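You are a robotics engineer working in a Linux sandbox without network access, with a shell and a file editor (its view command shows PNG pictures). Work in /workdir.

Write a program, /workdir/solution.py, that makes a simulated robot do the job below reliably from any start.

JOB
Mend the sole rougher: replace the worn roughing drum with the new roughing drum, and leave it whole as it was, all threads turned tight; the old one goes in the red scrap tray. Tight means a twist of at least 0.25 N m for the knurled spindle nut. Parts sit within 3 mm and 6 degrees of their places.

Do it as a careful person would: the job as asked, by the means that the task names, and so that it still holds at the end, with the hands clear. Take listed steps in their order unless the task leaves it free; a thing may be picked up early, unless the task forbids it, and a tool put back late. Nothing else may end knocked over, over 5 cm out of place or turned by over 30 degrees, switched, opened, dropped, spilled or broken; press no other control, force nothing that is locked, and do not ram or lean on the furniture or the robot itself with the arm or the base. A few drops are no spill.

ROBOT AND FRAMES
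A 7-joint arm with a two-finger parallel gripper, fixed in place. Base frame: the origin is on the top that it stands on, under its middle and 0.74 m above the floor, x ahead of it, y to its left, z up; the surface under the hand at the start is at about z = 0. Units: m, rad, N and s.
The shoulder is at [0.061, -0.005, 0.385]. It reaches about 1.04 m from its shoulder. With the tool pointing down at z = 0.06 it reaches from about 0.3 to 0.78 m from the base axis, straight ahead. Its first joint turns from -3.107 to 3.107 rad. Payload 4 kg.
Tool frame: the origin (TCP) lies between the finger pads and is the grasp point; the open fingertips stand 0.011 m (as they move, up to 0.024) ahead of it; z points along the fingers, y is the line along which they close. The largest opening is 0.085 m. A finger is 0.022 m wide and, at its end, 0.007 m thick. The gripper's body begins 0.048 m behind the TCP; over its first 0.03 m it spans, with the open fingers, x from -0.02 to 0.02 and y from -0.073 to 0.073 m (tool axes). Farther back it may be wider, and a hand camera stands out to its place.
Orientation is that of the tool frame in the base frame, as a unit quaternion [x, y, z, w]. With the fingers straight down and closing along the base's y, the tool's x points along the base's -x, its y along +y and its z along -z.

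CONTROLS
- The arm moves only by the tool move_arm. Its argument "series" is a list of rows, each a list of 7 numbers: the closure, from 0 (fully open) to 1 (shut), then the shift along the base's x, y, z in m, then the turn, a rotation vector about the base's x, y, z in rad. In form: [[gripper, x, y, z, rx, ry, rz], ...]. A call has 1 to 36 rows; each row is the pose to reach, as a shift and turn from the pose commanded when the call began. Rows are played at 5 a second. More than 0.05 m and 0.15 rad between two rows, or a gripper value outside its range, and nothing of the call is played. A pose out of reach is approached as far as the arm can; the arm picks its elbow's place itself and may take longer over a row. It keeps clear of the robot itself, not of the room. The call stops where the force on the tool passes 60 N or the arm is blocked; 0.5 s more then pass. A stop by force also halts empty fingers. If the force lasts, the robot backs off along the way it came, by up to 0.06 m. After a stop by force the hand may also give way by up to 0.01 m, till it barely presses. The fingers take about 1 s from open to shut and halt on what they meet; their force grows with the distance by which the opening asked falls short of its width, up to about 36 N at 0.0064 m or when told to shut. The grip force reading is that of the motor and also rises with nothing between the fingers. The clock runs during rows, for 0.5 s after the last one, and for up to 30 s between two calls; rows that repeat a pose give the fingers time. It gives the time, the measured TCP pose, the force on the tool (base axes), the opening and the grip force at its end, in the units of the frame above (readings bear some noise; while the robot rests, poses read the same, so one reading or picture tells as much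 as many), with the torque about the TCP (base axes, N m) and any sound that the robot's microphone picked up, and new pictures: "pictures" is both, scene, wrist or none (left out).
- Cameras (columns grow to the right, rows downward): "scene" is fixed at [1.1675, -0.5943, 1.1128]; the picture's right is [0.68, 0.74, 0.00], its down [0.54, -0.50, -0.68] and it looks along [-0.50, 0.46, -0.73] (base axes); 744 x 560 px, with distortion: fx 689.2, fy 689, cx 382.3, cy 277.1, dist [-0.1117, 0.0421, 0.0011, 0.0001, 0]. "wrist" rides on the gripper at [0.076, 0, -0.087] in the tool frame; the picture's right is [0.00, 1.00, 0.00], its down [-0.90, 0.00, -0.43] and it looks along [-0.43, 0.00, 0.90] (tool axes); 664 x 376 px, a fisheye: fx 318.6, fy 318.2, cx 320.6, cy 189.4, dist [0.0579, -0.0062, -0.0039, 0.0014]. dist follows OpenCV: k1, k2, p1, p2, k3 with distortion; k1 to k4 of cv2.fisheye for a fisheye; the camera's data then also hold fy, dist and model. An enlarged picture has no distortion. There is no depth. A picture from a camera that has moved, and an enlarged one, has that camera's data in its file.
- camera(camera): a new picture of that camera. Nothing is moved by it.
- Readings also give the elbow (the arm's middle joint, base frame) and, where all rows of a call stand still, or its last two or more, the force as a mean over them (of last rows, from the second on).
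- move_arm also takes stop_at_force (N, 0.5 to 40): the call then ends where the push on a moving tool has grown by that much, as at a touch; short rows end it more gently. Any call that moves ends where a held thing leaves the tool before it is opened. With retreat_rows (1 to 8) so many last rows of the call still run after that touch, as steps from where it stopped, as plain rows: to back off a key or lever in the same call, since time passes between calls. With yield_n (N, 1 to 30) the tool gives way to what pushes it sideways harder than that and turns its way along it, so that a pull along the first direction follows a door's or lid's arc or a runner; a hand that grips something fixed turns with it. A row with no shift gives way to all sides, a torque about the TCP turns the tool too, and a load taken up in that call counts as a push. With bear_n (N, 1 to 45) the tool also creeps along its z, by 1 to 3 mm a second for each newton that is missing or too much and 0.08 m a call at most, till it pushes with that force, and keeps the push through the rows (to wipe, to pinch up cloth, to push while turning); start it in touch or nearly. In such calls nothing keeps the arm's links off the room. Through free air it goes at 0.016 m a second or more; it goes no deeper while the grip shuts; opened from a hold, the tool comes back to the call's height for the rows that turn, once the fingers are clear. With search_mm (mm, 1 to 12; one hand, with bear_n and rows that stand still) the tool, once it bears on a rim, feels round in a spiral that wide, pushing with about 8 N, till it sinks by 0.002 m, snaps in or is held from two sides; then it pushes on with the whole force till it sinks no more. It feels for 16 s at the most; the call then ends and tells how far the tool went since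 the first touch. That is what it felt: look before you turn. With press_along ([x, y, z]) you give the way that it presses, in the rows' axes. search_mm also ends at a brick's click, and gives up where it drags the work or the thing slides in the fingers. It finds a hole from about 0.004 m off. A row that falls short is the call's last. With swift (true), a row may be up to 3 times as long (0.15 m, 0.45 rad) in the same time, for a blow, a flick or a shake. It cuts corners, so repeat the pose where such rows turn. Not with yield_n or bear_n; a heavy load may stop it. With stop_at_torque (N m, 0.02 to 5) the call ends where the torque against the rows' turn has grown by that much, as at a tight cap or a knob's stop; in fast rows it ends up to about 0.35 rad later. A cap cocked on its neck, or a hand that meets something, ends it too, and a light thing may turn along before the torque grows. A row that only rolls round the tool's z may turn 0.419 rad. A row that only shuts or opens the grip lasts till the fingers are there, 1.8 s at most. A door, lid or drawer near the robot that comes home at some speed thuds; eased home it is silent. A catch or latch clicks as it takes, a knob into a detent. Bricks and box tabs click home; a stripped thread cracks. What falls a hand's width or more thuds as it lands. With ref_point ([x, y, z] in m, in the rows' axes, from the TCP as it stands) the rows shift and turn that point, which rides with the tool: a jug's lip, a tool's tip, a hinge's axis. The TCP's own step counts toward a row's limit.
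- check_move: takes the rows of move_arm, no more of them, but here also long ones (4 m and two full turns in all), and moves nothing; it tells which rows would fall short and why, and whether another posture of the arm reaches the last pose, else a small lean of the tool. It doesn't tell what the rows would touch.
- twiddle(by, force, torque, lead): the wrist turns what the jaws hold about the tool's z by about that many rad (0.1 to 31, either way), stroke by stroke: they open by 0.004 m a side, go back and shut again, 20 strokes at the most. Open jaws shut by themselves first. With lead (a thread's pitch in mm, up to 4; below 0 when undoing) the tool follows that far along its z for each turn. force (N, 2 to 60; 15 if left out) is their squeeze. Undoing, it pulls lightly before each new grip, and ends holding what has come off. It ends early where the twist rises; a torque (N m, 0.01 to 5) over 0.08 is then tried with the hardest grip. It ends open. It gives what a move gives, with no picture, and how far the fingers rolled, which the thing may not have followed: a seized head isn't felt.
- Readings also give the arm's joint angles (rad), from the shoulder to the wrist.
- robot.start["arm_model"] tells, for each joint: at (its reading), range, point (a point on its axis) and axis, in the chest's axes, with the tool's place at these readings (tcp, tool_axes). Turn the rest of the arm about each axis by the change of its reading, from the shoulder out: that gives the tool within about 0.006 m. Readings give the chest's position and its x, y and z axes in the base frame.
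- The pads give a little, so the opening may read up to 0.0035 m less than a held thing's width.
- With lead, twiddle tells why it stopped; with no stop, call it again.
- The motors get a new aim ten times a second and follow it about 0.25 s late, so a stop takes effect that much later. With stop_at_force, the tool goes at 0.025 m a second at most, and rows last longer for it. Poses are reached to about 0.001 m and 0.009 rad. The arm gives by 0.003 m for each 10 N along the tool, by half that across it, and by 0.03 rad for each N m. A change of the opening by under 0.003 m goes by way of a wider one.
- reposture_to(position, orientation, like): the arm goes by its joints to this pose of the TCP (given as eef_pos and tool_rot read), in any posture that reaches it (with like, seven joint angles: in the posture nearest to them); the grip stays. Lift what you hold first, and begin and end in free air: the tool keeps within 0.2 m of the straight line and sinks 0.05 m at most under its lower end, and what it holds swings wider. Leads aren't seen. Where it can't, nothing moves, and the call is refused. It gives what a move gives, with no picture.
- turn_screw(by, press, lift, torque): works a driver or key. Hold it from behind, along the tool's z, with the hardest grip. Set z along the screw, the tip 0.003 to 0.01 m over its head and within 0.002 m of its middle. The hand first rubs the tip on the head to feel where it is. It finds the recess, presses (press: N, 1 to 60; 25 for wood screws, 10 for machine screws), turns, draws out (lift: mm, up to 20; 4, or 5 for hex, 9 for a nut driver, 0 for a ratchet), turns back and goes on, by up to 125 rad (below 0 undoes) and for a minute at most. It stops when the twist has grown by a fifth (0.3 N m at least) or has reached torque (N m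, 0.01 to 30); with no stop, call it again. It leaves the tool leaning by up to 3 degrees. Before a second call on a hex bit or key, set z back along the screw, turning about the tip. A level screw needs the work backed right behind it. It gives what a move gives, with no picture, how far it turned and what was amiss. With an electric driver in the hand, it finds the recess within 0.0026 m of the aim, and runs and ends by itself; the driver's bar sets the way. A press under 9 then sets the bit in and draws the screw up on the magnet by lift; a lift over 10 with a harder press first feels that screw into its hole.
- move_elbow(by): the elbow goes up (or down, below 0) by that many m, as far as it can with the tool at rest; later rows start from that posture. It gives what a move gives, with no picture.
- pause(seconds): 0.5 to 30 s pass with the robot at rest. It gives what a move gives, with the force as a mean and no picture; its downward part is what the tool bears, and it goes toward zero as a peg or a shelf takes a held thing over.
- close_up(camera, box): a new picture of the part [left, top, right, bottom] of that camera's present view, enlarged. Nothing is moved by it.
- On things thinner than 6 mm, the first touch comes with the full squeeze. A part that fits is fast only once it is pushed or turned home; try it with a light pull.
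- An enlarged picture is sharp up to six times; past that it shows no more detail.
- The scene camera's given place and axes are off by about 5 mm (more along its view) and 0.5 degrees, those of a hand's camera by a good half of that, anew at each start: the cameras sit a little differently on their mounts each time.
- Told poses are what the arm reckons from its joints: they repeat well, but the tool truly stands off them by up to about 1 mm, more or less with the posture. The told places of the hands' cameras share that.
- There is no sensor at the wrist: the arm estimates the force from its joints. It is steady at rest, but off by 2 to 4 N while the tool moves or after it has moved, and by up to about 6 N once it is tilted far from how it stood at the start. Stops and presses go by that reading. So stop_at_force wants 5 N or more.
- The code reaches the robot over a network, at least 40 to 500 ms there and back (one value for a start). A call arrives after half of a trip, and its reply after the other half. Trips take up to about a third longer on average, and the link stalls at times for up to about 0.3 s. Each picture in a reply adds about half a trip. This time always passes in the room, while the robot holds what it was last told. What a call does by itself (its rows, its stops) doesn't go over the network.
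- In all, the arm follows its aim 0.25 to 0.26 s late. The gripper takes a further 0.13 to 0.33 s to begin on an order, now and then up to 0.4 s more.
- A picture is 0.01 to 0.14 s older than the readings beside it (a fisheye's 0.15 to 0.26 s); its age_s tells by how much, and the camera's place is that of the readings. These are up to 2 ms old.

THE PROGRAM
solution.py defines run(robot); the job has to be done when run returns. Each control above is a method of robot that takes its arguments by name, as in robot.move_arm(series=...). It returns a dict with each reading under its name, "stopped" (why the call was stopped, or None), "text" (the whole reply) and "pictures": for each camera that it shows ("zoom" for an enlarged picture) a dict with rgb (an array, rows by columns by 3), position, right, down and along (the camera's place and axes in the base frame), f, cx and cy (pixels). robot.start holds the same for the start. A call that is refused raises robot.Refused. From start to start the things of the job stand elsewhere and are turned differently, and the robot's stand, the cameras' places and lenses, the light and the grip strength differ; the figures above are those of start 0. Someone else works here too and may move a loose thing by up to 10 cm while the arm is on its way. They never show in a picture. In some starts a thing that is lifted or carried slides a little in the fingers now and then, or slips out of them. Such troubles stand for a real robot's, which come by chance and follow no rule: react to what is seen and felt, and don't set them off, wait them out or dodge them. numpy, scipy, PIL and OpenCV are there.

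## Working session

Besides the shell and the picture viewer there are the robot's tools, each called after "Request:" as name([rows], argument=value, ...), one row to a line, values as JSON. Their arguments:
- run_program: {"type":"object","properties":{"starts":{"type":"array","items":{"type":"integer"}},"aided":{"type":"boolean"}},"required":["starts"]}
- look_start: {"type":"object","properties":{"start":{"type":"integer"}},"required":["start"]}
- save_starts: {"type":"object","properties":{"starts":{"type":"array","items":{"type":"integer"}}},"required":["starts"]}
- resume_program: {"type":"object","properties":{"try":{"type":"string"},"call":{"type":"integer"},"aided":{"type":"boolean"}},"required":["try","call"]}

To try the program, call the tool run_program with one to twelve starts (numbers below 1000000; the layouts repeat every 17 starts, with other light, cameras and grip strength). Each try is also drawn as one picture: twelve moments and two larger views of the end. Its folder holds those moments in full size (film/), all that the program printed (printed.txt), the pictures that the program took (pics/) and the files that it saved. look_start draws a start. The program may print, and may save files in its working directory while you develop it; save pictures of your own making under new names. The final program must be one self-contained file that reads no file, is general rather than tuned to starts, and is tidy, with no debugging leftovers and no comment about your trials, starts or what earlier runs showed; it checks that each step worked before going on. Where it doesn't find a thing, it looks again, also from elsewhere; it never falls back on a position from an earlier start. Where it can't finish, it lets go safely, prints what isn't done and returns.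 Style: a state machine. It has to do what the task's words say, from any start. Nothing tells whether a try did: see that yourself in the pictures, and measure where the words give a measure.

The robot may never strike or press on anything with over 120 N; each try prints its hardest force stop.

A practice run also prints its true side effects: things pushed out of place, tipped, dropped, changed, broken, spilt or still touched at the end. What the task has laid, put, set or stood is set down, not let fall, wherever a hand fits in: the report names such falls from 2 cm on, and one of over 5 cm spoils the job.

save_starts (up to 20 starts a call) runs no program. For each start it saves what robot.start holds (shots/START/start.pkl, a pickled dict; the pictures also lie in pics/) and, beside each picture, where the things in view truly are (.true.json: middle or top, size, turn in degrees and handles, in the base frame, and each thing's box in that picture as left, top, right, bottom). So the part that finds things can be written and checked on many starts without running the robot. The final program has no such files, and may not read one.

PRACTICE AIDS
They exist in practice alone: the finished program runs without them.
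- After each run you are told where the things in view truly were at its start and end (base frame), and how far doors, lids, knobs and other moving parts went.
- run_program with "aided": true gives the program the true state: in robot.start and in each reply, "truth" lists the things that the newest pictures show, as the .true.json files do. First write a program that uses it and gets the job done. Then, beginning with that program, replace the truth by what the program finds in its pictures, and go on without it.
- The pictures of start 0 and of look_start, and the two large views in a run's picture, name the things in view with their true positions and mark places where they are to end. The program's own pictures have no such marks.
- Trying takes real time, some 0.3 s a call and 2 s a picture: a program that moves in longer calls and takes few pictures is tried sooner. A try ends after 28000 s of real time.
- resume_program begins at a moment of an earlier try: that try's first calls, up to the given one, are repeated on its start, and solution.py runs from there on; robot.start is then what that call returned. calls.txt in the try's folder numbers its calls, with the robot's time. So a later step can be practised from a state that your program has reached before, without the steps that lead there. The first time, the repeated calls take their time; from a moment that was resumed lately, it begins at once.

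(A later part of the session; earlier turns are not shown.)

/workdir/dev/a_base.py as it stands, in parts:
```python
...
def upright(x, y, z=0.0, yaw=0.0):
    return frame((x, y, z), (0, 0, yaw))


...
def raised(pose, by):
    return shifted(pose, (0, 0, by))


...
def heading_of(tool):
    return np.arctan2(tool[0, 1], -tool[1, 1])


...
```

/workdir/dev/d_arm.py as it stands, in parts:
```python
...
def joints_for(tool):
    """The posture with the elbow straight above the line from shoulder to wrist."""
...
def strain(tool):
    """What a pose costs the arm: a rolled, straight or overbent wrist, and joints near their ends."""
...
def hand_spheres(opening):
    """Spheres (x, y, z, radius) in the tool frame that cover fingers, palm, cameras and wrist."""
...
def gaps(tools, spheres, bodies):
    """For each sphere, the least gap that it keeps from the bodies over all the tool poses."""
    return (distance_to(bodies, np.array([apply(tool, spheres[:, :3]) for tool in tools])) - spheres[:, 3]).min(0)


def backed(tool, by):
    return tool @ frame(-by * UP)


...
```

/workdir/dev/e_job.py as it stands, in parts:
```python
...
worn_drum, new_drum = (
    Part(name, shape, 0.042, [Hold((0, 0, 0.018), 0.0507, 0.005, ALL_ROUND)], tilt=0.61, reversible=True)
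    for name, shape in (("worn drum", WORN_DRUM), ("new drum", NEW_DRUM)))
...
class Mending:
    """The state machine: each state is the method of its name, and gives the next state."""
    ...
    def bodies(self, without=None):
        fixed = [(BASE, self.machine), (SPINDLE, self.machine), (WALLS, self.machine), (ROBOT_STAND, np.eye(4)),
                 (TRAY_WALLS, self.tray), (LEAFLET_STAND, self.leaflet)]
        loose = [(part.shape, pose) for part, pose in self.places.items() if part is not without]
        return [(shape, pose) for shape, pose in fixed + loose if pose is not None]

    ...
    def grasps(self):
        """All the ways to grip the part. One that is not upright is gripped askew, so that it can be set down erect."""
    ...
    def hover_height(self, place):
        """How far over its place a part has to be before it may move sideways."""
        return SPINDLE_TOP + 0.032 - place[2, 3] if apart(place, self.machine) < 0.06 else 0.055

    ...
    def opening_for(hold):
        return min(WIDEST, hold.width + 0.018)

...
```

```bash
cd /workdir && sed -n 330,640p dev/e_job.py
```

```text
        return pose

    # ------------------------------------------------------------ planning

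    def cheapest(self, options, opening, lift):
        """The grasp with the least cost, once reach, nearness to other things and earlier failures count in."""
        spheres, bodies, rated = hand_spheres(opening), self.bodies(self.part), []
        for option in options:
            tool = option.tool
            cost = option.cost + max(strain(pose) for pose in (tool, backed(tool, 0.12), raised(tool, lift)))
            cost += sum(2 for pose in self.failures if apart(pose, tool) < 0.02
                        and np.linalg.norm(turn_between(pose, tool)) < 0.3)
            if cost < np.inf and gaps([tool], spheres, [(TABLE, np.eye(4))]).min() > -0.001:
                rated.append(option._replace(cost=cost))
        best = None
        for option in sorted(rated, key=lambda option: option.cost):
            if best is not None and option.cost > best.cost:
                break
            sweep = [move(option.tool, by) for move in (backed, raised) for by in (0, 0.015, 0.035, 0.06, 0.09, 0.12)]
            gap = gaps(sweep, spheres, bodies)
            cost = option.cost + 1500 * (np.maximum(0, 0.015 - gap) ** 2).sum()
            if gap.min() > -0.003 and (best is None or cost < best.cost):
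                best = option._replace(cost=cost)
        return best

    def grasps(self):
        """All the ways to grip the part. One that is not upright is gripped askew, so that it can be set down erect."""
        part, seen = self.part, self.places[self.part]
        standing = lean_of(seen) < 0.3
        tilts = part.tilt + np.array([0, 0.3, 0.6]) if standing else np.arange(-2.6, 1.1, 0.1)
        poses = [seen, turned_over(part, seen)] if part.reversible and not standing else [seen]
        for pose, (rank, hold), tilt in itertools.product(poses, enumerate(part.holds), tilts):
            for heading in hold.headings:
                tool = pose @ hand_on(hold, heading, tilt)
                if tool[2, 2] > -0.25 or (tool[2, 0] < -0.2 and not standing) or abs(tool[2, 1]) > 0.7:
                    continue
                tool = raised(tool, max(0.0, bottom_of(part, pose) + 0.0015 - lowest_fingertip(tool, hold)))
                cost = 4 * abs(tilt - np.clip(tilt, *TILT_RANGE)) + 3 * abs(tool[2, 1])
                if standing:
                    cost += 3 * rank + 4 * (tilt - part.tilt)
                else:
                    cost += 0.5 * abs(tilt) + 20 * (part is brush and (rank == 0) == (abs(tilt) > 1.1))
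                if part is guard and standing:
                    cost += min(1.0, strain(raised(self.machine, part.seat) @ inverse(pose) @ tool))
                yield Grasp(cost, tool, pose, hold)

    def placing(self, setting):
        """The tool's pose that gives the held part its setting, or comes as near to that as the hand can tilt."""
        tool = setting @ inverse(self.held)
        tilt = np.arctan2(tool[2, 0], -tool[2, 2])
        screwing = self.part is nut and self.goal == SEATED
        if screwing or tilt != np.clip(tilt, *TILT_RANGE):
            tool = hand_pose((0, 0, 0), heading_of(tool), 0 if screwing else np.clip(tilt, *TILT_RANGE))
            pose = tool @ self.held
            tool = shifted(tool, setting[:3, 3] - (*pose[:2, 3], bottom_of(self.part, pose)))
        return raised(tool, max(0.0, 0.0005 - lowest_fingertip(tool, self.grip.hold)))

    def plan_setting(self):
        """Chooses where and at which turn the held part goes down, and gives the tool's pose for that."""
        part, goal = self.steps[0]
        grip = inverse(self.grip.pose) @ self.grip.tool
        tilt = np.arccos(np.clip(-grip[2, 2], -1, 1))
        fit_for_goal = self.grip.hold is part.holds[0] and lean_of(self.grip.pose) < 0.3
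        fit_for_goal &= part is not nut or (tilt < 0.1 and lean_of(frame(turn=(np.pi, 0, 0)) @ self.held) < 0.12)
        choices = [(ASIDE, spot) for spot in self.parking_spots(part)]
        if goal != ASIDE and fit_for_goal:
            choices.insert(0, (goal, raised(self.tray, TRAY_FLOOR) if goal == IN_TRAY else raised(self.machine, part.seat)))
        for self.goal, place in choices:
            place = upright(*place[:3, 3], yaw_of(self.machine))
            yaws = [0] if part is guard and self.goal == SEATED else wrap(ALL_ROUND)
            settings = [place @ upright(0, 0, 0, yaw) for yaw in yaws]
            options = [Grasp(abs(yaw) if part is guard else 0, self.placing(setting), setting, self.grip.hold)
                       for yaw, setting in zip(yaws, settings)]
            best = self.cheapest(options, self.grip.hold.width + 0.014, self.hover_height(place))
            if best is not None:
                self.setting = best.pose
                return best.tool
        raise Setback("there is no place to put it")

    def hover_height(self, place):
        """How far over its place a part has to be before it may move sideways."""
        return SPINDLE_TOP + 0.032 - place[2, 3] if apart(place, self.machine) < 0.06 else 0.055

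    # ------------------------------------------------------------ the states

    def survey(self):
        self.machine, self.places = None, {}
        self.machine = self.find_machine()
        self.places = {guard: raised(self.machine, guard.seat)}
        middle = self.machine[:3, 3]
        tour = ((0.38, -np.pi / 2), (0.26, -np.pi / 2), (0.26, 0), (0.26, np.pi / 2), (0.38, np.pi / 2), (0.38, 0))
        views = [self.look_over(middle, height, roll, "both" if k == 5 else "wrist") for k, (height, roll) in enumerate(tour)]
        self.calibrate(views)
        self.places = {part: raised(self.machine, part.seat) for part in [worn_drum, *STACK]}
        wide = [views[0], *views[4:]]
        stance = upright(0, 0, 0, yaw_of(self.machine))
        seeming = search(MACHINE, [self.arm.view("scene")], [stance], middle, 0.03, LEVEL)
        if seeming.rating > SEEN:
            self.scene_shift = self.machine @ inverse(seeming.pose)
            wide.append(self.scene_view())
        behind = apply(self.machine, (0, 0.25, 0))
        leaflet = search(LEAFLET, wide, [upright(0, 0, 0, yaw) @ stance for yaw in np.arange(-0.56, 0.6, 0.07)],
                         behind, 0.35, LEVEL, self.bodies())
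        self.leaflet = leaflet.pose if leaflet.rating > 0.25 else None
        self.tray = self.find_on_table("scrap tray", TRAY, turns_of(TRAY, np.pi / 2), wide, middle)
        self.places[new_drum] = self.find_on_table(new_drum.name, NEW_DRUM, [np.eye(4)], wide, middle)
        self.map_table(views)
        return State.CHOOSE

    def choose(self):
        while self.steps and self.achieved(*self.steps[0]) and not (self.fallen and self.steps[0][1] != ASIDE):
            self.steps.pop(0)
            self.troubles, self.failures, self.fallen = 0, [], False
        return State.APPROACH if self.steps else State.FINISH

    def approach(self):
        """Comes down on a loose part in two stages and looks at each, as it may be moved meanwhile."""
        part, self.fallen = self.part, False
        for _ in range(5):
            self.grip = self.cheapest(self.grasps(), self.opening_for(part.holds[0]), self.hover_height(self.places[part]))
            if self.grip is None:
                raise Setback("it cannot be reached")
            self.arm.width = self.opening_for(self.grip.hold)
            if self.on_axis(self.places[part]):
                self.travel(backed(self.grip.tool, 0.04 + max(0.0, SPINDLE_TOP - self.grip.tool[2, 3])))
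                return State.GRASP
            self.travel(backed(self.grip.tool, 0.12))
            if self.home_in(0.12, 0.01) and self.home_in(0.04, 0.004):
                return State.GRASP
            self.arm.line(backed(self.grip.tool, 0.12))
        raise Setback("it does not keep still")

    def home_in(self, distance, tolerance):
        """Looks from a distance behind the grasp; corrects that if the part is near where it was, and tells if it is."""
        part = self.part
        self.arm.line(backed(self.grip.tool, distance))
        believed, sighting = self.places[part], self.sight(self.arm.look())
        if sighting.rating < SEEN:
            raise Setback("it is not where it was")
        self.places[part] = found = self.settled(sighting.pose)
        change = found @ inverse(believed)
        if part is not guard:
            pivot, moved = (apply(pose, part.shape.middle) for pose in (believed, found))
            change = shifted(swivelled(np.eye(4), pivot, np.cross(believed[:3, 2], found[:3, 2])), moved - pivot)
        if apart(found, believed) > tolerance or np.linalg.norm(turn_between(np.eye(4), change)) > 0.2:
            return False
        self.grip = self.grip._replace(tool=change @ self.grip.tool, pose=change @ self.grip.pose)
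        return True

    @staticmethod
    def opening_for(hold):
        return min(WIDEST, hold.width + 0.018)

    def grasp(self):
        tool, hold = self.grip.tool, self.grip.hold
        self.arm.line(backed(tool, 0.03))
        if self.arm.press_to(tool, 8) and np.linalg.norm((self.arm.aim - tool)[:3, 3]) > 0.002:
            self.failures.append(tool)
            raise Setback("the fingers have met something")
        if self.part is nut and self.on_axis(self.grip.pose):
            return State.UNSCREW
        return self.close_on(hold.width - SQUEEZE, inverse(tool) @ self.grip.pose)

    def close_on(self, width, held):
        self.arm.set_fingers(width)
        if abs(self.arm.reading["opening"] - self.grip.hold.width) > 0.004:
            self.failures.append(self.grip.tool)
            raise Setback("the fingers have not closed on it")
        self.arm.held_width, self.held = self.grip.hold.width, held
        del self.places[self.part]
        return State.LIFT

    def unscrew(self):
        self.tight, options = False, {}
        for _ in range(5):
            why = self.arm.twiddle(by=-25, force=20, lead=-0.85 * PITCH, **options)
            if "come off" in why:
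                return self.close_on(self.grip.hold.width - 0.0072, inverse(self.grip.tool) @ self.grip.pose)
            options = {"torque": 1.5} if why else {}
        raise Setback("it does not come off")

    def lift(self):
        pose = self.arm.aim @ self.held
        foot = frame((*pose[:2, 3], bottom_of(self.part, pose)))
        rise = self.hover_height(foot) if foot[2, 3] < SPINDLE_TOP + 0.03 else 0.0
        self.arm.line(raised(self.arm.aim, rise), 0.015)
        return State.CARRY

    def carry(self):
        """Takes the part over its place, and looks at how it is held and, at the tray, where that now stands."""
        for _ in range(5):
            tool = self.plan_setting()
            if self.goal != IN_TRAY:
                self.travel(raised(tool, self.hover_height(self.setting)))
                self.measure_held(self.arm.look())
                return State.LOWER
            self.travel(raised(tool, 0.14))
            for height in (0.14, 0.06):
                self.arm.line(raised(self.placing(self.setting), height))
                view = self.arm.look()
                self.measure_held(view)
                before, self.tray = self.tray, self.sight_tray(view)
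                self.setting[:2, 3] = self.tray[:2, 3]
                if apart(before, self.tray) > 0.01:
                    break
            else:
                return State.LOWER
        raise Setback("the tray does not keep still")

    def sight_tray(self, view):
        turns, around = turns_of(TRAY, np.pi / 2), self.tray[:3, 3]
        others = [body for body in self.bodies() if body[0] is not TRAY_WALLS]
        sighting = search(TRAY, [view], turns, around, 0.13, LEVEL, [*others, (self.part.shape, self.arm.tool @ self.held)])
        return sighting.pose if sighting.rating > SEEN else self.find_on_table("scrap tray", TRAY, turns, [], around)

    def lower(self):
        """Lowers the part till it rests, and makes sure that it has come all the way down."""
        part, fitting = self.part, self.goal == SEATED
        rest = THREAD_START if part is nut and fitting else self.setting[2, 3]
        tool = raised(self.placing(self.setting), rest - self.setting[2, 3])
        self.arm.line(raised(tool, 0.015 + (SPINDLE_TOP - rest if fitting else 0)))
        for _ in range(4):
            if not self.arm.press_to(raised(tool, -0.009), 12 if fitting else 8):
                break
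            short = self.arm.aim[2, 3] - tool[2, 3]
            if short > 0.0025 and self.measure_held(self.arm.look()) > SEEN:
                short = bottom_of(part, self.arm.tool @ self.held) - rest
            if short < (0.003 if fitting else 0.008):
                return State.SCREW if part is nut and fitting else State.RELEASE
            if not fitting:
                break
            self.arm.feel_down()
            tool = shifted(tool, (self.arm.aim - tool)[:3, 3] * (1, 1, 0))
        self.failures.append(tool)
        raise Setback("it has not come to rest in its place")

    def screw(self):
        start, why = self.arm.aim[2, 3], ""
        self.held, self.arm.held_width, self.places[nut] = None, None, self.setting
        while not why and start - self.arm.aim[2, 3] < SPINDLE_TOP - nut.seat + 0.002:
            why = self.arm.twiddle(by=25, force=30, lead=PITCH, torque=TIGHT)
        self.tight = "torque asked for" in why and start - self.arm.aim[2, 3] > 0.008
        return State.RELEASE

    def release(self):
        """Lets go, backs off and looks at where the part has come to lie."""
        part = self.part
        toppling = self.held is not None and lean_of(self.arm.aim @ self.held) > 0.3
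        self.places[part], self.held = self.setting, None
        self.arm.set_fingers(self.grip.hold.width + 0.014)
        self.arm.line(backed(self.arm.aim, 0.02), 0.01)
        self.arm.line(backed(self.arm.aim, 0.05))
        if toppling:
            return State.HUNT
        sighting = self.sight(self.arm.look())
        if sighting.rating < SEEN:
            raise Setback("it is not seen where it was put")
        self.places[part] = self.settled(sighting.pose) if self.goal != IN_TRAY else sighting.pose
        if self.goal == self.steps[0][1] and not self.achieved(*self.steps[0]):
            raise Setback("it does not sit as it should")
        return State.CHOOSE

    def hunt(self):
        """Looks for a part whose place is in doubt: from high above, and then from close by and from two sides."""
        part = self.part
        self.arm.set_fingers(max(self.arm.width, self.arm.reading["opening"] + 0.012))
        self.arm.line(backed(self.arm.aim, 0.07 if self.arm.aim[2, 3] < 0.3 else 0.0), 0.015)
        lost = self.places[part][:3, 3]
        self.places[part] = frame(lost * (1, 1, 0)) if part is guard else self.places[part]
        self.arm.width = WIDEST
        for place, views in self.look_about(lost):
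            rough = self.find_fallen(views, place, 0.3)
            if rough.rating < 0.3:
                continue
            self.places[part], middle = rough.pose, apply(rough.pose, part.shape.middle)
            views = [self.look_over(middle, middle[2] + part.shape.radius + 0.09, roll) for roll in (1.3, 0, -1.3)]
            exact = self.find_fallen(views, middle, 0.015, [rough.pose])
            if exact.rating > SEEN:
                self.places[part] = self.settled(exact.pose)
                return State.CHOOSE
        print(f"The {part.name} is nowhere to be seen.")
        return State.GIVE_UP

    def give_up(self):
        """Sets down whatever is still held."""
        if self.held is not None:
            self.steps.insert(0, (self.part, ASIDE))
            try:
                for state in (self.lift, self.carry, self.lower, self.release):
                    state()
            finally:
                self.steps.pop(0)
        return State.FINISH

    def finish(self):
        for part, goal in self.steps:
            print(f"Not done: the {part.name} is not {goal}.")
        if not self.steps:
            print("The sole rougher is mended.")
        self.arm.set_fingers(max(self.arm.width, self.arm.reading["opening"] + 0.012))
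        self.arm.line(raised(self.arm.aim, float(np.clip(0.34 - self.arm.aim[2, 3], 0, 0.12))))
        return State.DONE


def run(robot):
    Mending(robot).run()
```

Request:
run_program(starts=[1], aided=true)

```text
start 1: the program ran to its end; ended at 774 s after 243 calls; force stops 0; side effects: none; picture: runs/016_start1/film.png
truly, at the start (base frame, m): new roughing drum middle [0.505, -0.136, 0.018], turned -64.0 degrees; brass brush middle [0.37, -0.005, 0.104], turned 0.0 degrees; clamp flange middle [0.37, -0.005, 0.122], turned 0.0 degrees; spindle guard middle [0.37, 0.008, 0.107], turned 0.0 degrees; knurled spindle nut middle [0.37, -0.005, 0.137], turned 0.0 degrees; worn roughing drum middle [0.37, -0.005, 0.06], turned 0.0 degrees; red scrap tray top [0.742, -0.086, 0.004], turned 27.0 degrees; leaflet middle [0.36, 0.201, 0.133], turned 2.0 degrees
truly, at the end (base frame, m): new roughing drum middle [0.505, -0.136, 0.018], turned -64.0 degrees; spindle spacer middle [0.53, 0.045, 0.007], turned -14.0 degrees; brass brush middle [0.621, -0.166, 0.012], turned -15.0 degrees; clamp flange middle [0.559, -0.026, 0.006], turned 0.0 degrees; spindle guard middle [0.67, 0.107, 0.073], turned 0.0 degrees; knurled spindle nut middle [0.4, -0.166, 0.009], turned 132.0 degrees; worn roughing drum middle [0.37, -0.005, 0.06], turned 0.0 degrees; red scrap tray top [0.742, -0.086, 0.004], turned 27.0 degrees; leaflet middle [0.36, 0.201, 0.133], turned 2.0 degrees
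call 85 approach (worn drum): it cannot be reached
call 97 approach (worn drum): it cannot be reached
call 113 approach (worn drum): it cannot be reached
call 131 approach (worn drum): it cannot be reached
call 148 approach (worn drum): it cannot be reached
call 165 approach (worn drum): it cannot be reached
call 181 approach (worn drum): it cannot be reached
call 197 approach (worn drum): it cannot be reached
call 212 approach (worn drum): it cannot be reached
call 225 approach (worn drum): it cannot be reached
call 241 approach (worn drum): it cannot be reached
Not done: the worn drum is not put in the scrap tray.
Not done: the new drum is not fitted to the machine.
Not done: the spacer is not fitted to the machine.
Not done: the brass brush is not fitted to the machine.
Not done: the clamp flange is not fitted to the machine.
Not done: the spindle nut is not fitted to the machine.
Not done: the guard is not fitted to the machine.
cpu 122
```

```bash
cd /workdir && grep -v '^  [0-9]* \(move_arm\|twiddle\|reposture\)' runs/016_start1/trace.txt | head -90; cat dev/data.py
```

```text
STATE survey guard laid aside
  1 move_elbow[0] t=3.4 p=[0.4737, 0.0255, 0.3848] F=[-1.8, 0.0, 0.4] w=0.0853 g=0.0 q=[-0.41, 0.34, -0.64, 1.59, 0.21, 1.28, 2.88] ['out of reach, approached as far as the arm can: row 1']
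  13 move_elbow[0] t=31.1 p=[0.3676, -0.0046, 0.3796] F=[0.0, 0.1, 0.3] w=0.0853 g=0.0 q=[-0.69, 0.08, -0.71, 1.89, 0.05, 1.2, 1.52] ['out of reach, approached as far as the arm can: row 1']
  CAL [370.5  -5.2  -0. ] -0.24 [-0.9  1.8  0.1] [-0.15, 0.17, 0.06] err=[ 0.6 -0.3 -1.4] lean=0.0/0 yaw=-0.2
  SURVEY tray [745.2 -88.5  -2.3] leaflet [360.5 202.2   0.9] drum [ 505.1 -137.2   -1.8]
STATE choose guard laid aside
STATE approach guard laid aside
STATE grasp guard laid aside
  grip cost 0.01 [0.02, 0.39, 0.0, 2.25, 0.0, 0.5, -0.03]
STATE lift guard laid aside
STATE carry guard laid aside
  HELD carry guard 0.84 shift=[-0.2 -0.2 -0.5] err=[ 1.   0.2 -1.4] lean=0.2/0 yaw=-0.7
STATE lower guard laid aside
STATE release guard laid aside
  SIGHT release guard 0.85 err=[ 0.6 -0.4 -1.6] lean=0.0/0 yaw=-0.1
STATE choose guard laid aside
STATE approach spindle nut laid aside
STATE grasp spindle nut laid aside
  grip cost 0.44 [-0.02, 0.49, 0.0, 2.28, 0.0, 0.37, 0.01]
STATE unscrew spindle nut laid aside
STATE lift spindle nut laid aside
STATE carry spindle nut laid aside
  37 move_elbow[0] t=281.2 p=[0.3702, -0.0054, 0.1988] F=[-0.2, 0.1, 1.9] w=0.0359 g=24.4 q=[-0.84, 0.73, -1.21, 2.2, 0.92, 0.89, 3.05] ['out of reach, approached as far as the arm can: row 1']
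  HELD carry spindle nut 0.72 shift=[-0.6  0.1  5.9] err=[-0.3 -0.1 -1.9] lean=0.8/0 yaw=17.4
STATE lower spindle nut laid aside
STATE release spindle nut laid aside
  SIGHT release spindle nut 0.84 err=[ 0.7  0.6 -1.2] lean=0.0/0 yaw=-17.2
STATE choose spindle nut laid aside
STATE approach clamp flange laid aside
STATE grasp clamp flange laid aside
  grip cost 0.07 [-0.02, 0.53, 0.0, 2.29, 0.0, 0.32, 0.01]
STATE lift clamp flange laid aside
STATE carry clamp flange laid aside
  HELD carry clamp flange 0.69 shift=[ 1.5  0.1 -1.6] err=[2.  0.2 1. ] lean=1.3/0
STATE lower clamp flange laid aside
STATE release clamp flange laid aside
  SIGHT release clamp flange 0.69 err=[ 1.  -0.4  0.1] lean=0.0/0
STATE choose clamp flange laid aside
STATE approach brass brush laid aside
STATE grasp brass brush laid aside
  grip cost 0.05 [-0.02, 0.56, 0.0, 2.3, 0.0, 0.28, 0.01]
STATE lift brass brush laid aside
STATE carry brass brush laid aside
  HELD carry brass brush 0.55 shift=[0.1 0.1 3. ] err=[ 0.5  0.3 -3.5] lean=5.7/0
STATE lower brass brush laid aside
STATE release brass brush laid aside
  SIGHT release brass brush 0.76 err=[ 0.3 -0.3 -0.7] lean=0.0/0
STATE choose brass brush laid aside
STATE approach spacer laid aside
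STATE grasp spacer laid aside
  grip cost 1.07 [-0.02, 0.64, 0.0, 2.31, 0.0, 0.19, 0.01]
STATE lift spacer laid aside
STATE carry spacer laid aside
  HELD carry spacer 0.85 shift=[-0.3  0.3  1.1] err=[ 0.2  0.1 -1. ] lean=0.5/0
STATE lower spacer laid aside
STATE release spacer laid aside
  SIGHT release spacer 0.78 err=[ 0.7 -0.4 -0.6] lean=0.0/0
STATE choose spacer laid aside
STATE approach worn drum put in the scrap tray
SETBACK State.APPROACH Setback('it cannot be reached')
STATE hunt worn drum put in the scrap tray
  FALLEN hunt worn drum 0.74 err=[ 0.2 -0.4 -0.8] lean=1.2/0
  FALLEN hunt worn drum 0.77 err=[ 0.2  0.2 -1.4] lean=1.3/0
STATE choose worn drum put in the scrap tray
STATE approach worn drum put in the scrap tray
SETBACK State.APPROACH Setback('it cannot be reached')
STATE hunt worn drum put in the scrap tray
  100 move_elbow[0] t=409.2 p=[0.3705, -0.0056, 0.2708] F=[-0.3, 0.2, 1.4] w=0.0848 g=0.1 q=[0.73, 0.26, 0.91, 2.15, -0.27, 0.84, -0.98] ['out of reach, approached as far as the arm can: row 1']
  103 move_elbow[0] t=413.2 p=[0.3707, -0.0054, 0.3802] F=[1.1, -1.0, 1.7] w=0.0848 g=0.0 q=[0.85, 0.03, 0.9, 1.93, -0.02, 1.2, -1.15] ['out of reach, approached as far as the arm can: row 1']
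  FALLEN hunt worn drum 0.75 err=[ 0.4  0.  -1. ] lean=0.6/0
  106 move_elbow[0] t=428.3 p=[0.3704, -0.0047, 0.3796] F=[0.5, -1.2, 2.0] w=0.0848 g=0.0 q=[0.68, 0.03, 0.74, 1.92, -0.02, 1.19, 1.24] ['out of reach, approached as far as the arm can: row 1']
  111 move_elbow[0] t=438.1 p=[0.3706, -0.0044, 0.2009] F=[0.6, -1.6, 2.0] w=0.0848 g=0.1 q=[0.41, 0.39, 0.56, 2.25, -0.37, 0.59, 0.4] ['out of reach, approached as far as the arm can: row 1']
  FALLEN hunt worn drum 0.76 err=[-0.3 -0.3 -1.2] lean=3.0/0
STATE choose worn drum put in the scrap tray
STATE approach worn drum put in the scrap tray
SETBACK State.APPROACH Setback('it cannot be reached')
STATE hunt worn drum put in the scrap tray
  116 move_elbow[0] t=449.4 p=[0.3701, -0.0054, 0.2704] F=[-0.1, -1.2, 2.0] w=0.0848 g=0.1 q=[0.77, 0.26, 0.96, 2.16, -0.3, 0.84, -0.93] ['out of reach, approached as far as the arm can: row 1']
  119 move_elbow[0] t=453.5 p=[0.3704, -0.0052, 0.3795] F=[-0.8, -1.4, 0.3] w=0.0848 g=0.2 q=[0.91, 0.04, 0.98, 1.93, -0.03, 1.2, -1.14] ['out of reach, approached as far as the arm can: row 1']
  FALLEN hunt worn drum 0.76 err=[ 0.8 -0.3 -0.8] lean=1.6/0
  123 move_elbow[0] t=470.1 p=[0.3704, -0.0049, 0.3797] F=[-1.1, 0.0, 1.1] w=0.0848 g=0.0 q=[0.74, 0.03, 0.79, 1.92, -0.02, 1.19, 1.24] ['out of reach, approached as far as the arm can: row 1']
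  126 move_elbow[0] t=474.8 p=[0.3708, -0.0062, 0.2012] F=[-0.4, 0.0, 1.3] w=0.0848 g=0.1 q=[0.4, 0.38, 0.55, 2.25, -0.36, 0.59, 1.7] ['out of reach, approached as far as the arm can: row 1']
  129 move_elbow[0] t=480.8 p=[0.3716, -0.0052, 0.2012] F=[1.4, -1.1, 1.5] w=0.0848 g=0.1 q=[0.41, 0.38, 0.55, 2.25, -0.37, 0.58, 0.41] ['out of reach, approached as far as the arm can: row 1']
  FALLEN hunt worn drum 0.76 err=[-0.1 -0.4 -1.1] lean=2.6/0
STATE choose worn drum put in the scrap tray
STATE approach worn drum put in the scrap tray
SETBACK State.APPROACH Setback('it cannot be reached')
STATE hunt worn drum put in the scrap tray
  134 move_elbow[0] t=492.3 p=[0.371, -0.0049, 0.2709] F=[-0.9, 0.2, 0.7] w=0.0848 g=0.1 q=[0.72, 0.26, 0.9, 2.15, -0.27, 0.85, -0.96] ['out of reach, approached as far as the arm can: row 1']
  137 move_elbow[0] t=496.3 p=[0.3702, -0.005, 0.3795] F=[0.8, -0.2, 1.5] w=0.0848 g=0.1 q=[0.84, 0.04, 0.91, 1.93, -0.03, 1.2, -1.14] ['out of reach, approached as far as the arm can: row 1']
import json,glob,os,pickle,time
src=''.join(open(f'/workdir/dev/{n}.py').read() for n in ('a_base','b_shapes','c_sight','d_arm','e_job'))
exec(compile(src,'core','exec'))
np.set_printoptions(precision=2,suppress=True,linewidth=200)
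NAMES={'guard':'spindle guard','nut':'knurled spindle nut','flange':'clamp flange','brush':'brass brush','spacer':'spindle spacer','worn':'worn roughing drum','new':'new roughing drum'}
SH={'guard':GUARD,'nut':NUT,'flange':FLANGE,'brush':BRUSH,'spacer':SPACER,'worn':WORN_DRUM,'new':NEW_DRUM}
def loadpic(path):
    d=json.load(open(path.replace('.png','.json'))); d['rgb']=cv2.imread(path)[:,:,::-1].copy()
    if 'model' not in d or d['model'] is None: d['model']='radial'; d['dist']=[0]*5; d['fy']=d['f']
    return d
def entries(run):
    L=json.load(open(run+'/log.json')); files=sorted(glob.glob(run+'/pics/*.png')); out=[]; i=0
    for l in L:
        for c in l['cams']:
            f=files[i]; i+=1
            out.append(dict(l,cam=f.split('_')[-1][:-4],file=f))
    return out
def view(e):
    p=loadpic(e['file'])
    return View(p) if e['cam']=='scene' else View(p,np.array(e['tool']),e['w'])
def truth(e,k):
    for t in e['truth'] or []:
        if t['name']==NAMES[k]:
            p=upright(*t['centre'][:2],t['centre'][2]-t['size'][2]/2,np.radians(t['yaw']))
            return p@frame((0,-0.013,0)) if k=='guard' else p
def machine(es):
    g=truth(es[0],'guard'); w=truth(es[0],'worn'); return upright(*w[:2,3],0,yaw_of(g))
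def draw(v,bodies,scale=2,mask=True):
    im=cv2.resize(np.ascontiguousarray(v.lens['rgb'][:,:,::-1]),None,fx=scale,fy=scale,interpolation=cv2.INTER_CUBIC)
    if mask:
        for c in cv2.findContours((v.open<.5).astype(np.uint8),cv2.RETR_LIST,cv2.CHAIN_APPROX_NONE)[0]: cv2.polylines(im,[c*scale],True,(255,255,0),1)
    for s,p in bodies:
        P=apply(p,s.edges_facing(apply(inverse(p),v.pose[:3,3]))[:,0]); P=P[~hidden_by(bodies,v.pose[:3,3],P)]
        for u in v.project(P):
            if np.abs(u).max()<5000: cv2.circle(im,tuple(np.round(((u+.5)*scale-.5)*8).astype(int)),8,(255,0,255),-1,cv2.LINE_AA,3)
    return im
def sheet(ims,cols,path):
    h=max(i.shape[0] for i in ims); w=max(i.shape[1] for i in ims); o=np.zeros((h*((len(ims)-1)//cols+1),w*cols,3),np.uint8)
    for k,i in enumerate(ims): o[k//cols*h:k//cols*h+i.shape[0],k%cols*w:k%cols*w+i.shape[1]]=i
    cv2.imwrite(path,o)
RUNS=[r for r in sorted(glob.glob('/workdir/runs/009_*')+glob.glob('/workdir/runs/010_*'))]
def ortho(v,pose,z,hx,hy,res,grid=.01):
    a=np.arange(-hx,hx,res); b=np.arange(hy,-hy,-res); A,B=np.meshgrid(a,b)
    im=cv2.remap(np.ascontiguousarray(v.lens['rgb'][:,:,::-1]),v.project(apply(pose,np.stack([A,B,A*0+z],-1))).astype(np.float32),None,cv2.INTER_CUBIC)
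    for x in np.arange(-int(hx/grid),int(hx/grid)+1)*grid:
        for y in np.arange(-int(hy/grid),int(hy/grid)+1)*grid:
            cv2.circle(im,(int(round((x+hx)/res)),int(round((hy-y)/res))),2 if abs(x/.05-round(x/.05))<1e-6 and abs(y/.05-round(y/.05))<1e-6 else 1,(255,0,255),-1)
    return im
def shot(k):
    st=pickle.load(open(f'/workdir/shots/{k}/start.pkl','rb'))
    tr=[]
    for c in ('scene','wrist'):
        d=json.load(open(f'/workdir/shots/{k}/pics/000_{c}.true.json')); tr+=d if isinstance(d,list) else d['things']
    tool=frame(st['eef_pos'],Rotation.from_quat(st['tool_rot']).as_rotvec())
    return dict(truth=tr),View(st['pictures']['scene']),View(st['pictures']['wrist'],tool,st['opening'])
def other(e,name):
    for t in e['truth'] or []:
        if name in t['name']: return upright(*t.get('top',t.get('centre'))[:2],0,np.radians(t['yaw']))
def calibrate(es):
    m=machine(es); sv=[view(e) for e in es if e['tag']=='survey']
    s=fit(MACHINE,m,sv,[.003,.003,.0003,0,0,.05],[],[.003]*3+[.006]*3,(10,8,6,4,3,2,2)); return s
def cview(e,mount):
    p=loadpic(e['file'])
    return View(p) if e['cam']=='scene' else View(p,np.array(e['tool']),e['w'],mount)
def coord(f,p,steps):
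    p=list(p)
    for st in steps:
        for k in range(len(p)):
            xs=np.array([-2,-1,0,1,2])*st; ys=[]
            for x in xs: q=list(p); q[k]+=x; ys.append(f(q))
            a,b,c=np.polyfit(xs,ys,2); p[k]+=float(np.clip(-b/2/a,-2*st,2*st)) if a<0 else xs[np.argmax(ys)]
    return p
def sup(v,s,p,o=()):
    pts,n,f,m=v.match(s,p,o,2,np.eye(4)); miss=((v.project(apply(p,pts))-f)*n).sum(1); return np.minimum(2.5*m,1)*np.exp(-miss**2)
```

View /workdir/runs/016_start1/film.png

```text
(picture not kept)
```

```bash
cd /workdir && cat > /tmp/t1.py <<'E'
exec(open('/workdir/dev/data.py').read())
class R: start=dict(eef_pos=[.4,0,.4],tool_rot=[0,1,0,0],opening=.085)
m=Mending(R); m.machine=upright(.3705,-.0052,0,0); m.tray=upright(.745,-.088); m.leaflet=upright(.3605,.2022,0,.03)
m.places={worn_drum:raised(m.machine,.042),new_drum:upright(.505,-.137)}
m.steps=m.steps[5:]
opening=m.opening_for(worn_drum.holds[0]); sp=hand_spheres(opening); bodies=m.bodies(worn_drum)
lift=m.hover_height(m.places[worn_drum])
for o in m.grasps():
    t=o.tool
    sweep=[move(t,by) for move in (backed,raised) for by in (0,0.015,0.035,0.06,0.09,0.12)]
    print('%.2f'%o.cost,'%.0f'%np.degrees(heading_of(t)),np.array([strain(p) for p in (t,backed(t,.12),raised(t,lift))]),joints_for(t),np.array([gaps(sweep,sp,[b]).min() for b in bodies])*1e3)
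E
python3 /tmp/t1.py | head -50
```

```text
0.00 0 [inf inf inf] [-0.04  1.44  0.    2.89  0.02 -1.8   0.04] [ 21.66  17.86 284.92 -54.58 285.79  84.73 128.45]
0.00 15 [inf inf inf] [-0.38  1.31  0.    2.83  0.35 -1.51  0.53] [ 21.66  21.03 293.78 -32.49 285.74  88.04 122.58]
0.00 30 [inf inf inf] [-0.58  1.12  0.    2.71  0.62 -1.09  0.7 ] [ 21.66  19.84 319.76  13.06 281.42  91.39 112.91]
0.00 45 [inf inf inf] [-0.65  1.    0.    2.56  0.95 -0.77  0.62] [ 21.66  17.86 361.09  54.   274.29  95.64  96.29]
0.00 60 [2.8 inf inf] [-0.65  0.94  0.    2.41  1.39 -0.62  0.38] [ 21.66  15.8  411.92  95.51 266.09 101.81  81.94]
0.00 75 [ inf  inf 1.23] [-0.61  0.92  0.    2.27 -1.29  0.59 -3.06] [ 21.66  15.58 416.24 138.36 249.46 109.46  72.55]
0.00 90 [inf inf 1.2] [-0.55  0.93  0.    2.13 -0.92  0.66  3.02] [ 21.66  17.86 416.29 166.5  235.5  118.08  69.9 ]
0.00 105 [ inf  inf 1.37] [-0.47  0.94  0.    2.   -0.67  0.76  2.92] [ 21.66  15.58 416.24 180.46 207.36 111.37  75.17]
0.00 120 [inf inf inf] [-0.39  0.96  0.    1.89 -0.48  0.86  2.91] [ 21.66  15.8  411.92 197.09 184.74 103.45  76.42]
0.00 135 [inf inf inf] [-0.3   0.98  0.    1.79 -0.34  0.94  2.94] [ 21.66  17.86 404.79 205.29 166.42  96.9   76.42]
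0.00 150 [inf inf inf] [-0.2   1.    0.    1.73 -0.21  1.01  2.99] [ 21.66  19.84 396.59 212.42 151.16  92.18  76.42]
0.00 165 [inf inf inf] [-0.11  1.01  0.    1.68 -0.1   1.05  3.07] [ 21.66  21.03 379.96 216.74 142.89  88.9   75.59]
0.00 180 [inf inf inf] [-0.01  1.02  0.    1.67  0.01  1.07 -3.14] [ 21.66  17.86 366.   216.79 139.8   86.    70.28]
0.00 -165 [inf inf inf] [ 0.09  1.01  0.    1.69  0.12  1.05 -3.06] [ 21.66  21.03 327.69 216.74 142.89  79.79  72.17]
0.00 -150 [inf inf inf] [ 0.18  1.    0.    1.73  0.23  1.   -2.98] [ 21.66  19.84 264.96 212.42 151.16  73.94  80.83]
0.00 -135 [inf inf inf] [ 0.28  0.98  0.    1.81  0.35  0.93 -2.93] [ 21.66  17.86 211.09 205.29 166.42  70.3   95.19]
0.00 -120 [inf inf inf] [ 0.37  0.96  0.    1.9   0.5   0.85 -2.91] [ 21.66  15.8  169.76 197.09 184.74  47.42 111.81]
0.00 -105 [ inf  inf 1.34] [ 0.45  0.94  0.    2.01  0.69  0.74 -2.93] [ 21.66  15.58 143.78 180.46 207.36  31.36 122.2 ]
0.00 -90 [ inf  inf 1.19] [ 0.53  0.93  0.    2.14  0.96  0.65 -3.04] [ 21.66  17.86 134.92 166.5  235.5   26.26 128.08]
0.00 -75 [ inf  inf 1.25] [0.58 0.93 0.   2.28 1.34 0.59 3.03] [ 21.66  15.58 143.78 138.36 249.46  29.19 135.88]
0.00 -60 [2.96  inf  inf] [ 0.62  0.95  0.    2.43 -1.33 -0.63 -0.41] [ 21.66  15.8  169.76  92.64 266.09  42.81 144.96]
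0.00 -45 [inf inf inf] [ 0.61  1.02  0.    2.58 -0.9  -0.81 -0.65] [ 21.66  17.86 211.09  49.4  274.29  66.6  144.96]
0.00 -30 [inf inf inf] [ 0.53  1.15  0.    2.73 -0.58 -1.14 -0.69] [ 21.66  19.84 264.96   8.38 281.42  73.19 144.96]
0.00 -15 [inf inf inf] [ 0.31  1.33  0.    2.85 -0.32 -1.57 -0.49] [ 21.66  21.03 293.78 -42.89 285.74  78.1  136.25]
1.20 0 [inf inf inf] [-0.09  2.15  0.    2.9   0.23 -2.81  0.28] [ 20.8   26.69 186.56 -99.8  301.6   79.18 129.75]
1.20 15 [inf inf inf] [-0.84  1.81  0.    2.82  0.83 -1.88  1.2 ] [ 20.8   21.99 198.78 -33.96 291.79  87.4  123.56]
1.20 30 [inf inf inf] [-0.98  1.44  0.    2.66  0.98 -1.26  1.03] [ 20.8   15.94 234.59  14.28 282.88  91.7  117.73]
1.20 45 [4.38  inf  inf] [-0.96  1.24  0.    2.48  1.3  -0.94  0.73] [ 20.8   14.54 291.55  52.29 275.48  97.66 103.37]
1.20 60 [inf inf inf] [-0.89  1.14  0.    2.29 -1.45  0.84 -2.76] [ 20.8   13.08 365.78  79.44 270.09 104.07  82.68]
1.20 75 [inf inf inf] [-0.8   1.11  0.    2.11 -1.09  0.87 -3.05] [ 20.8   14.03 422.29 121.6  254.06 111.88  64.37]
1.20 90 [inf inf inf] [-0.7   1.11  0.    1.94 -0.82  0.97  3.06] [ 20.8   14.72 432.1  166.5  235.5  120.57  58.17]
1.20 105 [inf inf inf] [-0.59  1.13  0.    1.78 -0.63  1.09  2.97] [ 20.8   14.03 422.29 185.06 192.4  113.82  51.87]
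1.20 120 [inf inf inf] [-0.48  1.16  0.    1.63 -0.47  1.21  2.94] [ 20.8   13.08 413.38 201.09 152.5  105.76  42.85]
1.20 135 [inf inf inf] [-0.36  1.19  0.    1.51 -0.34  1.32  2.96] [ 20.8   14.54 405.98 206.48 124.77  98.98  42.85]
1.20 150 [inf inf inf] [-0.24  1.21  0.    1.42 -0.22  1.41  3.  ] [ 20.8   15.94 400.59 213.88 106.48  92.96  42.85]
1.20 165 [inf inf inf] [-0.13  1.23  0.    1.36 -0.11  1.46  3.07] [ 20.8   21.99 384.56 222.79 102.77  88.2   49.48]
1.20 180 [inf inf inf] [-0.01  1.23  0.    1.34  0.01  1.48 -3.14] [ 20.8   26.69 366.   232.6   98.26  82.64  57.8 ]
1.20 -165 [inf inf inf] [ 0.11  1.23  0.    1.36  0.12  1.46 -3.06] [ 20.8   21.99 302.23 222.79 102.77  68.9   63.26]
1.20 -150 [inf inf inf] [ 0.23  1.21  0.    1.43  0.24  1.4  -3.  ] [ 20.8   15.94 215.78 213.88 106.48  52.59  81.41]
1.20 -135 [inf inf inf] [ 0.34  1.18  0.    1.53  0.36  1.31 -2.95] [ 20.8   14.54 141.55 206.48 127.95  -5.2  101.57]
1.20 -120 [inf inf inf] [ 0.46  1.15  0.    1.65  0.49  1.2  -2.94] [ 20.8   13.08  84.59 201.09 158.31 -32.03 116.63]
1.20 -105 [inf inf inf] [ 0.57  1.13  0.    1.8   0.65  1.08 -2.98] [ 20.8   14.03  48.78 185.06 196.03 -48.82 123.18]
1.20 -90 [inf inf inf] [ 0.68  1.11  0.    1.96  0.85  0.95 -3.07] [ 20.8   14.72  36.56 166.5  235.5  -52.13 129.38]
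1.20 -75 [inf inf inf] [0.78 1.11 0.   2.14 1.13 0.86 3.02] [ 20.8   14.03  48.78 121.6  254.06 -47.19 137.41]
1.20 -60 [inf inf inf] [0.87 1.15 0.   2.32 1.5  0.84 2.72] [ 20.8   13.08  84.59  79.44 270.09 -37.8  146.74]
1.20 -45 [inf inf inf] [ 0.93  1.26  0.    2.5  -1.25 -0.97 -0.77] [ 20.8   14.54 141.55  51.14 275.48 -10.84 156.71]
1.20 -30 [inf inf inf] [ 0.94  1.48  0.    2.68 -0.95 -1.32 -1.06] [ 20.8   15.94 215.78   5.86 282.88  42.48 147.73]
1.20 -15 [inf inf inf] [ 0.76  1.87  0.    2.83 -0.83 -1.99 -1.2 ] [ 20.8   21.99 198.78 -42.97 291.79  66.29 137.86]
3.04 0 [inf inf inf] [-0.59  2.29  0.    2.64  1.23 -2.56  1.41] [ 19.35  13.37 120.23 -99.8  303.59  69.1  131.29]
3.04 15 [inf inf inf] [-1.36  1.93  0.    2.58  1.22 -1.46  1.4 ] [ 18.66  12.3  134.7  -34.66 293.72  85.98 124.72]Exception ignored on flushing sys.stdout:
BrokenPipeError: [Errno 32] Broken pipe
```

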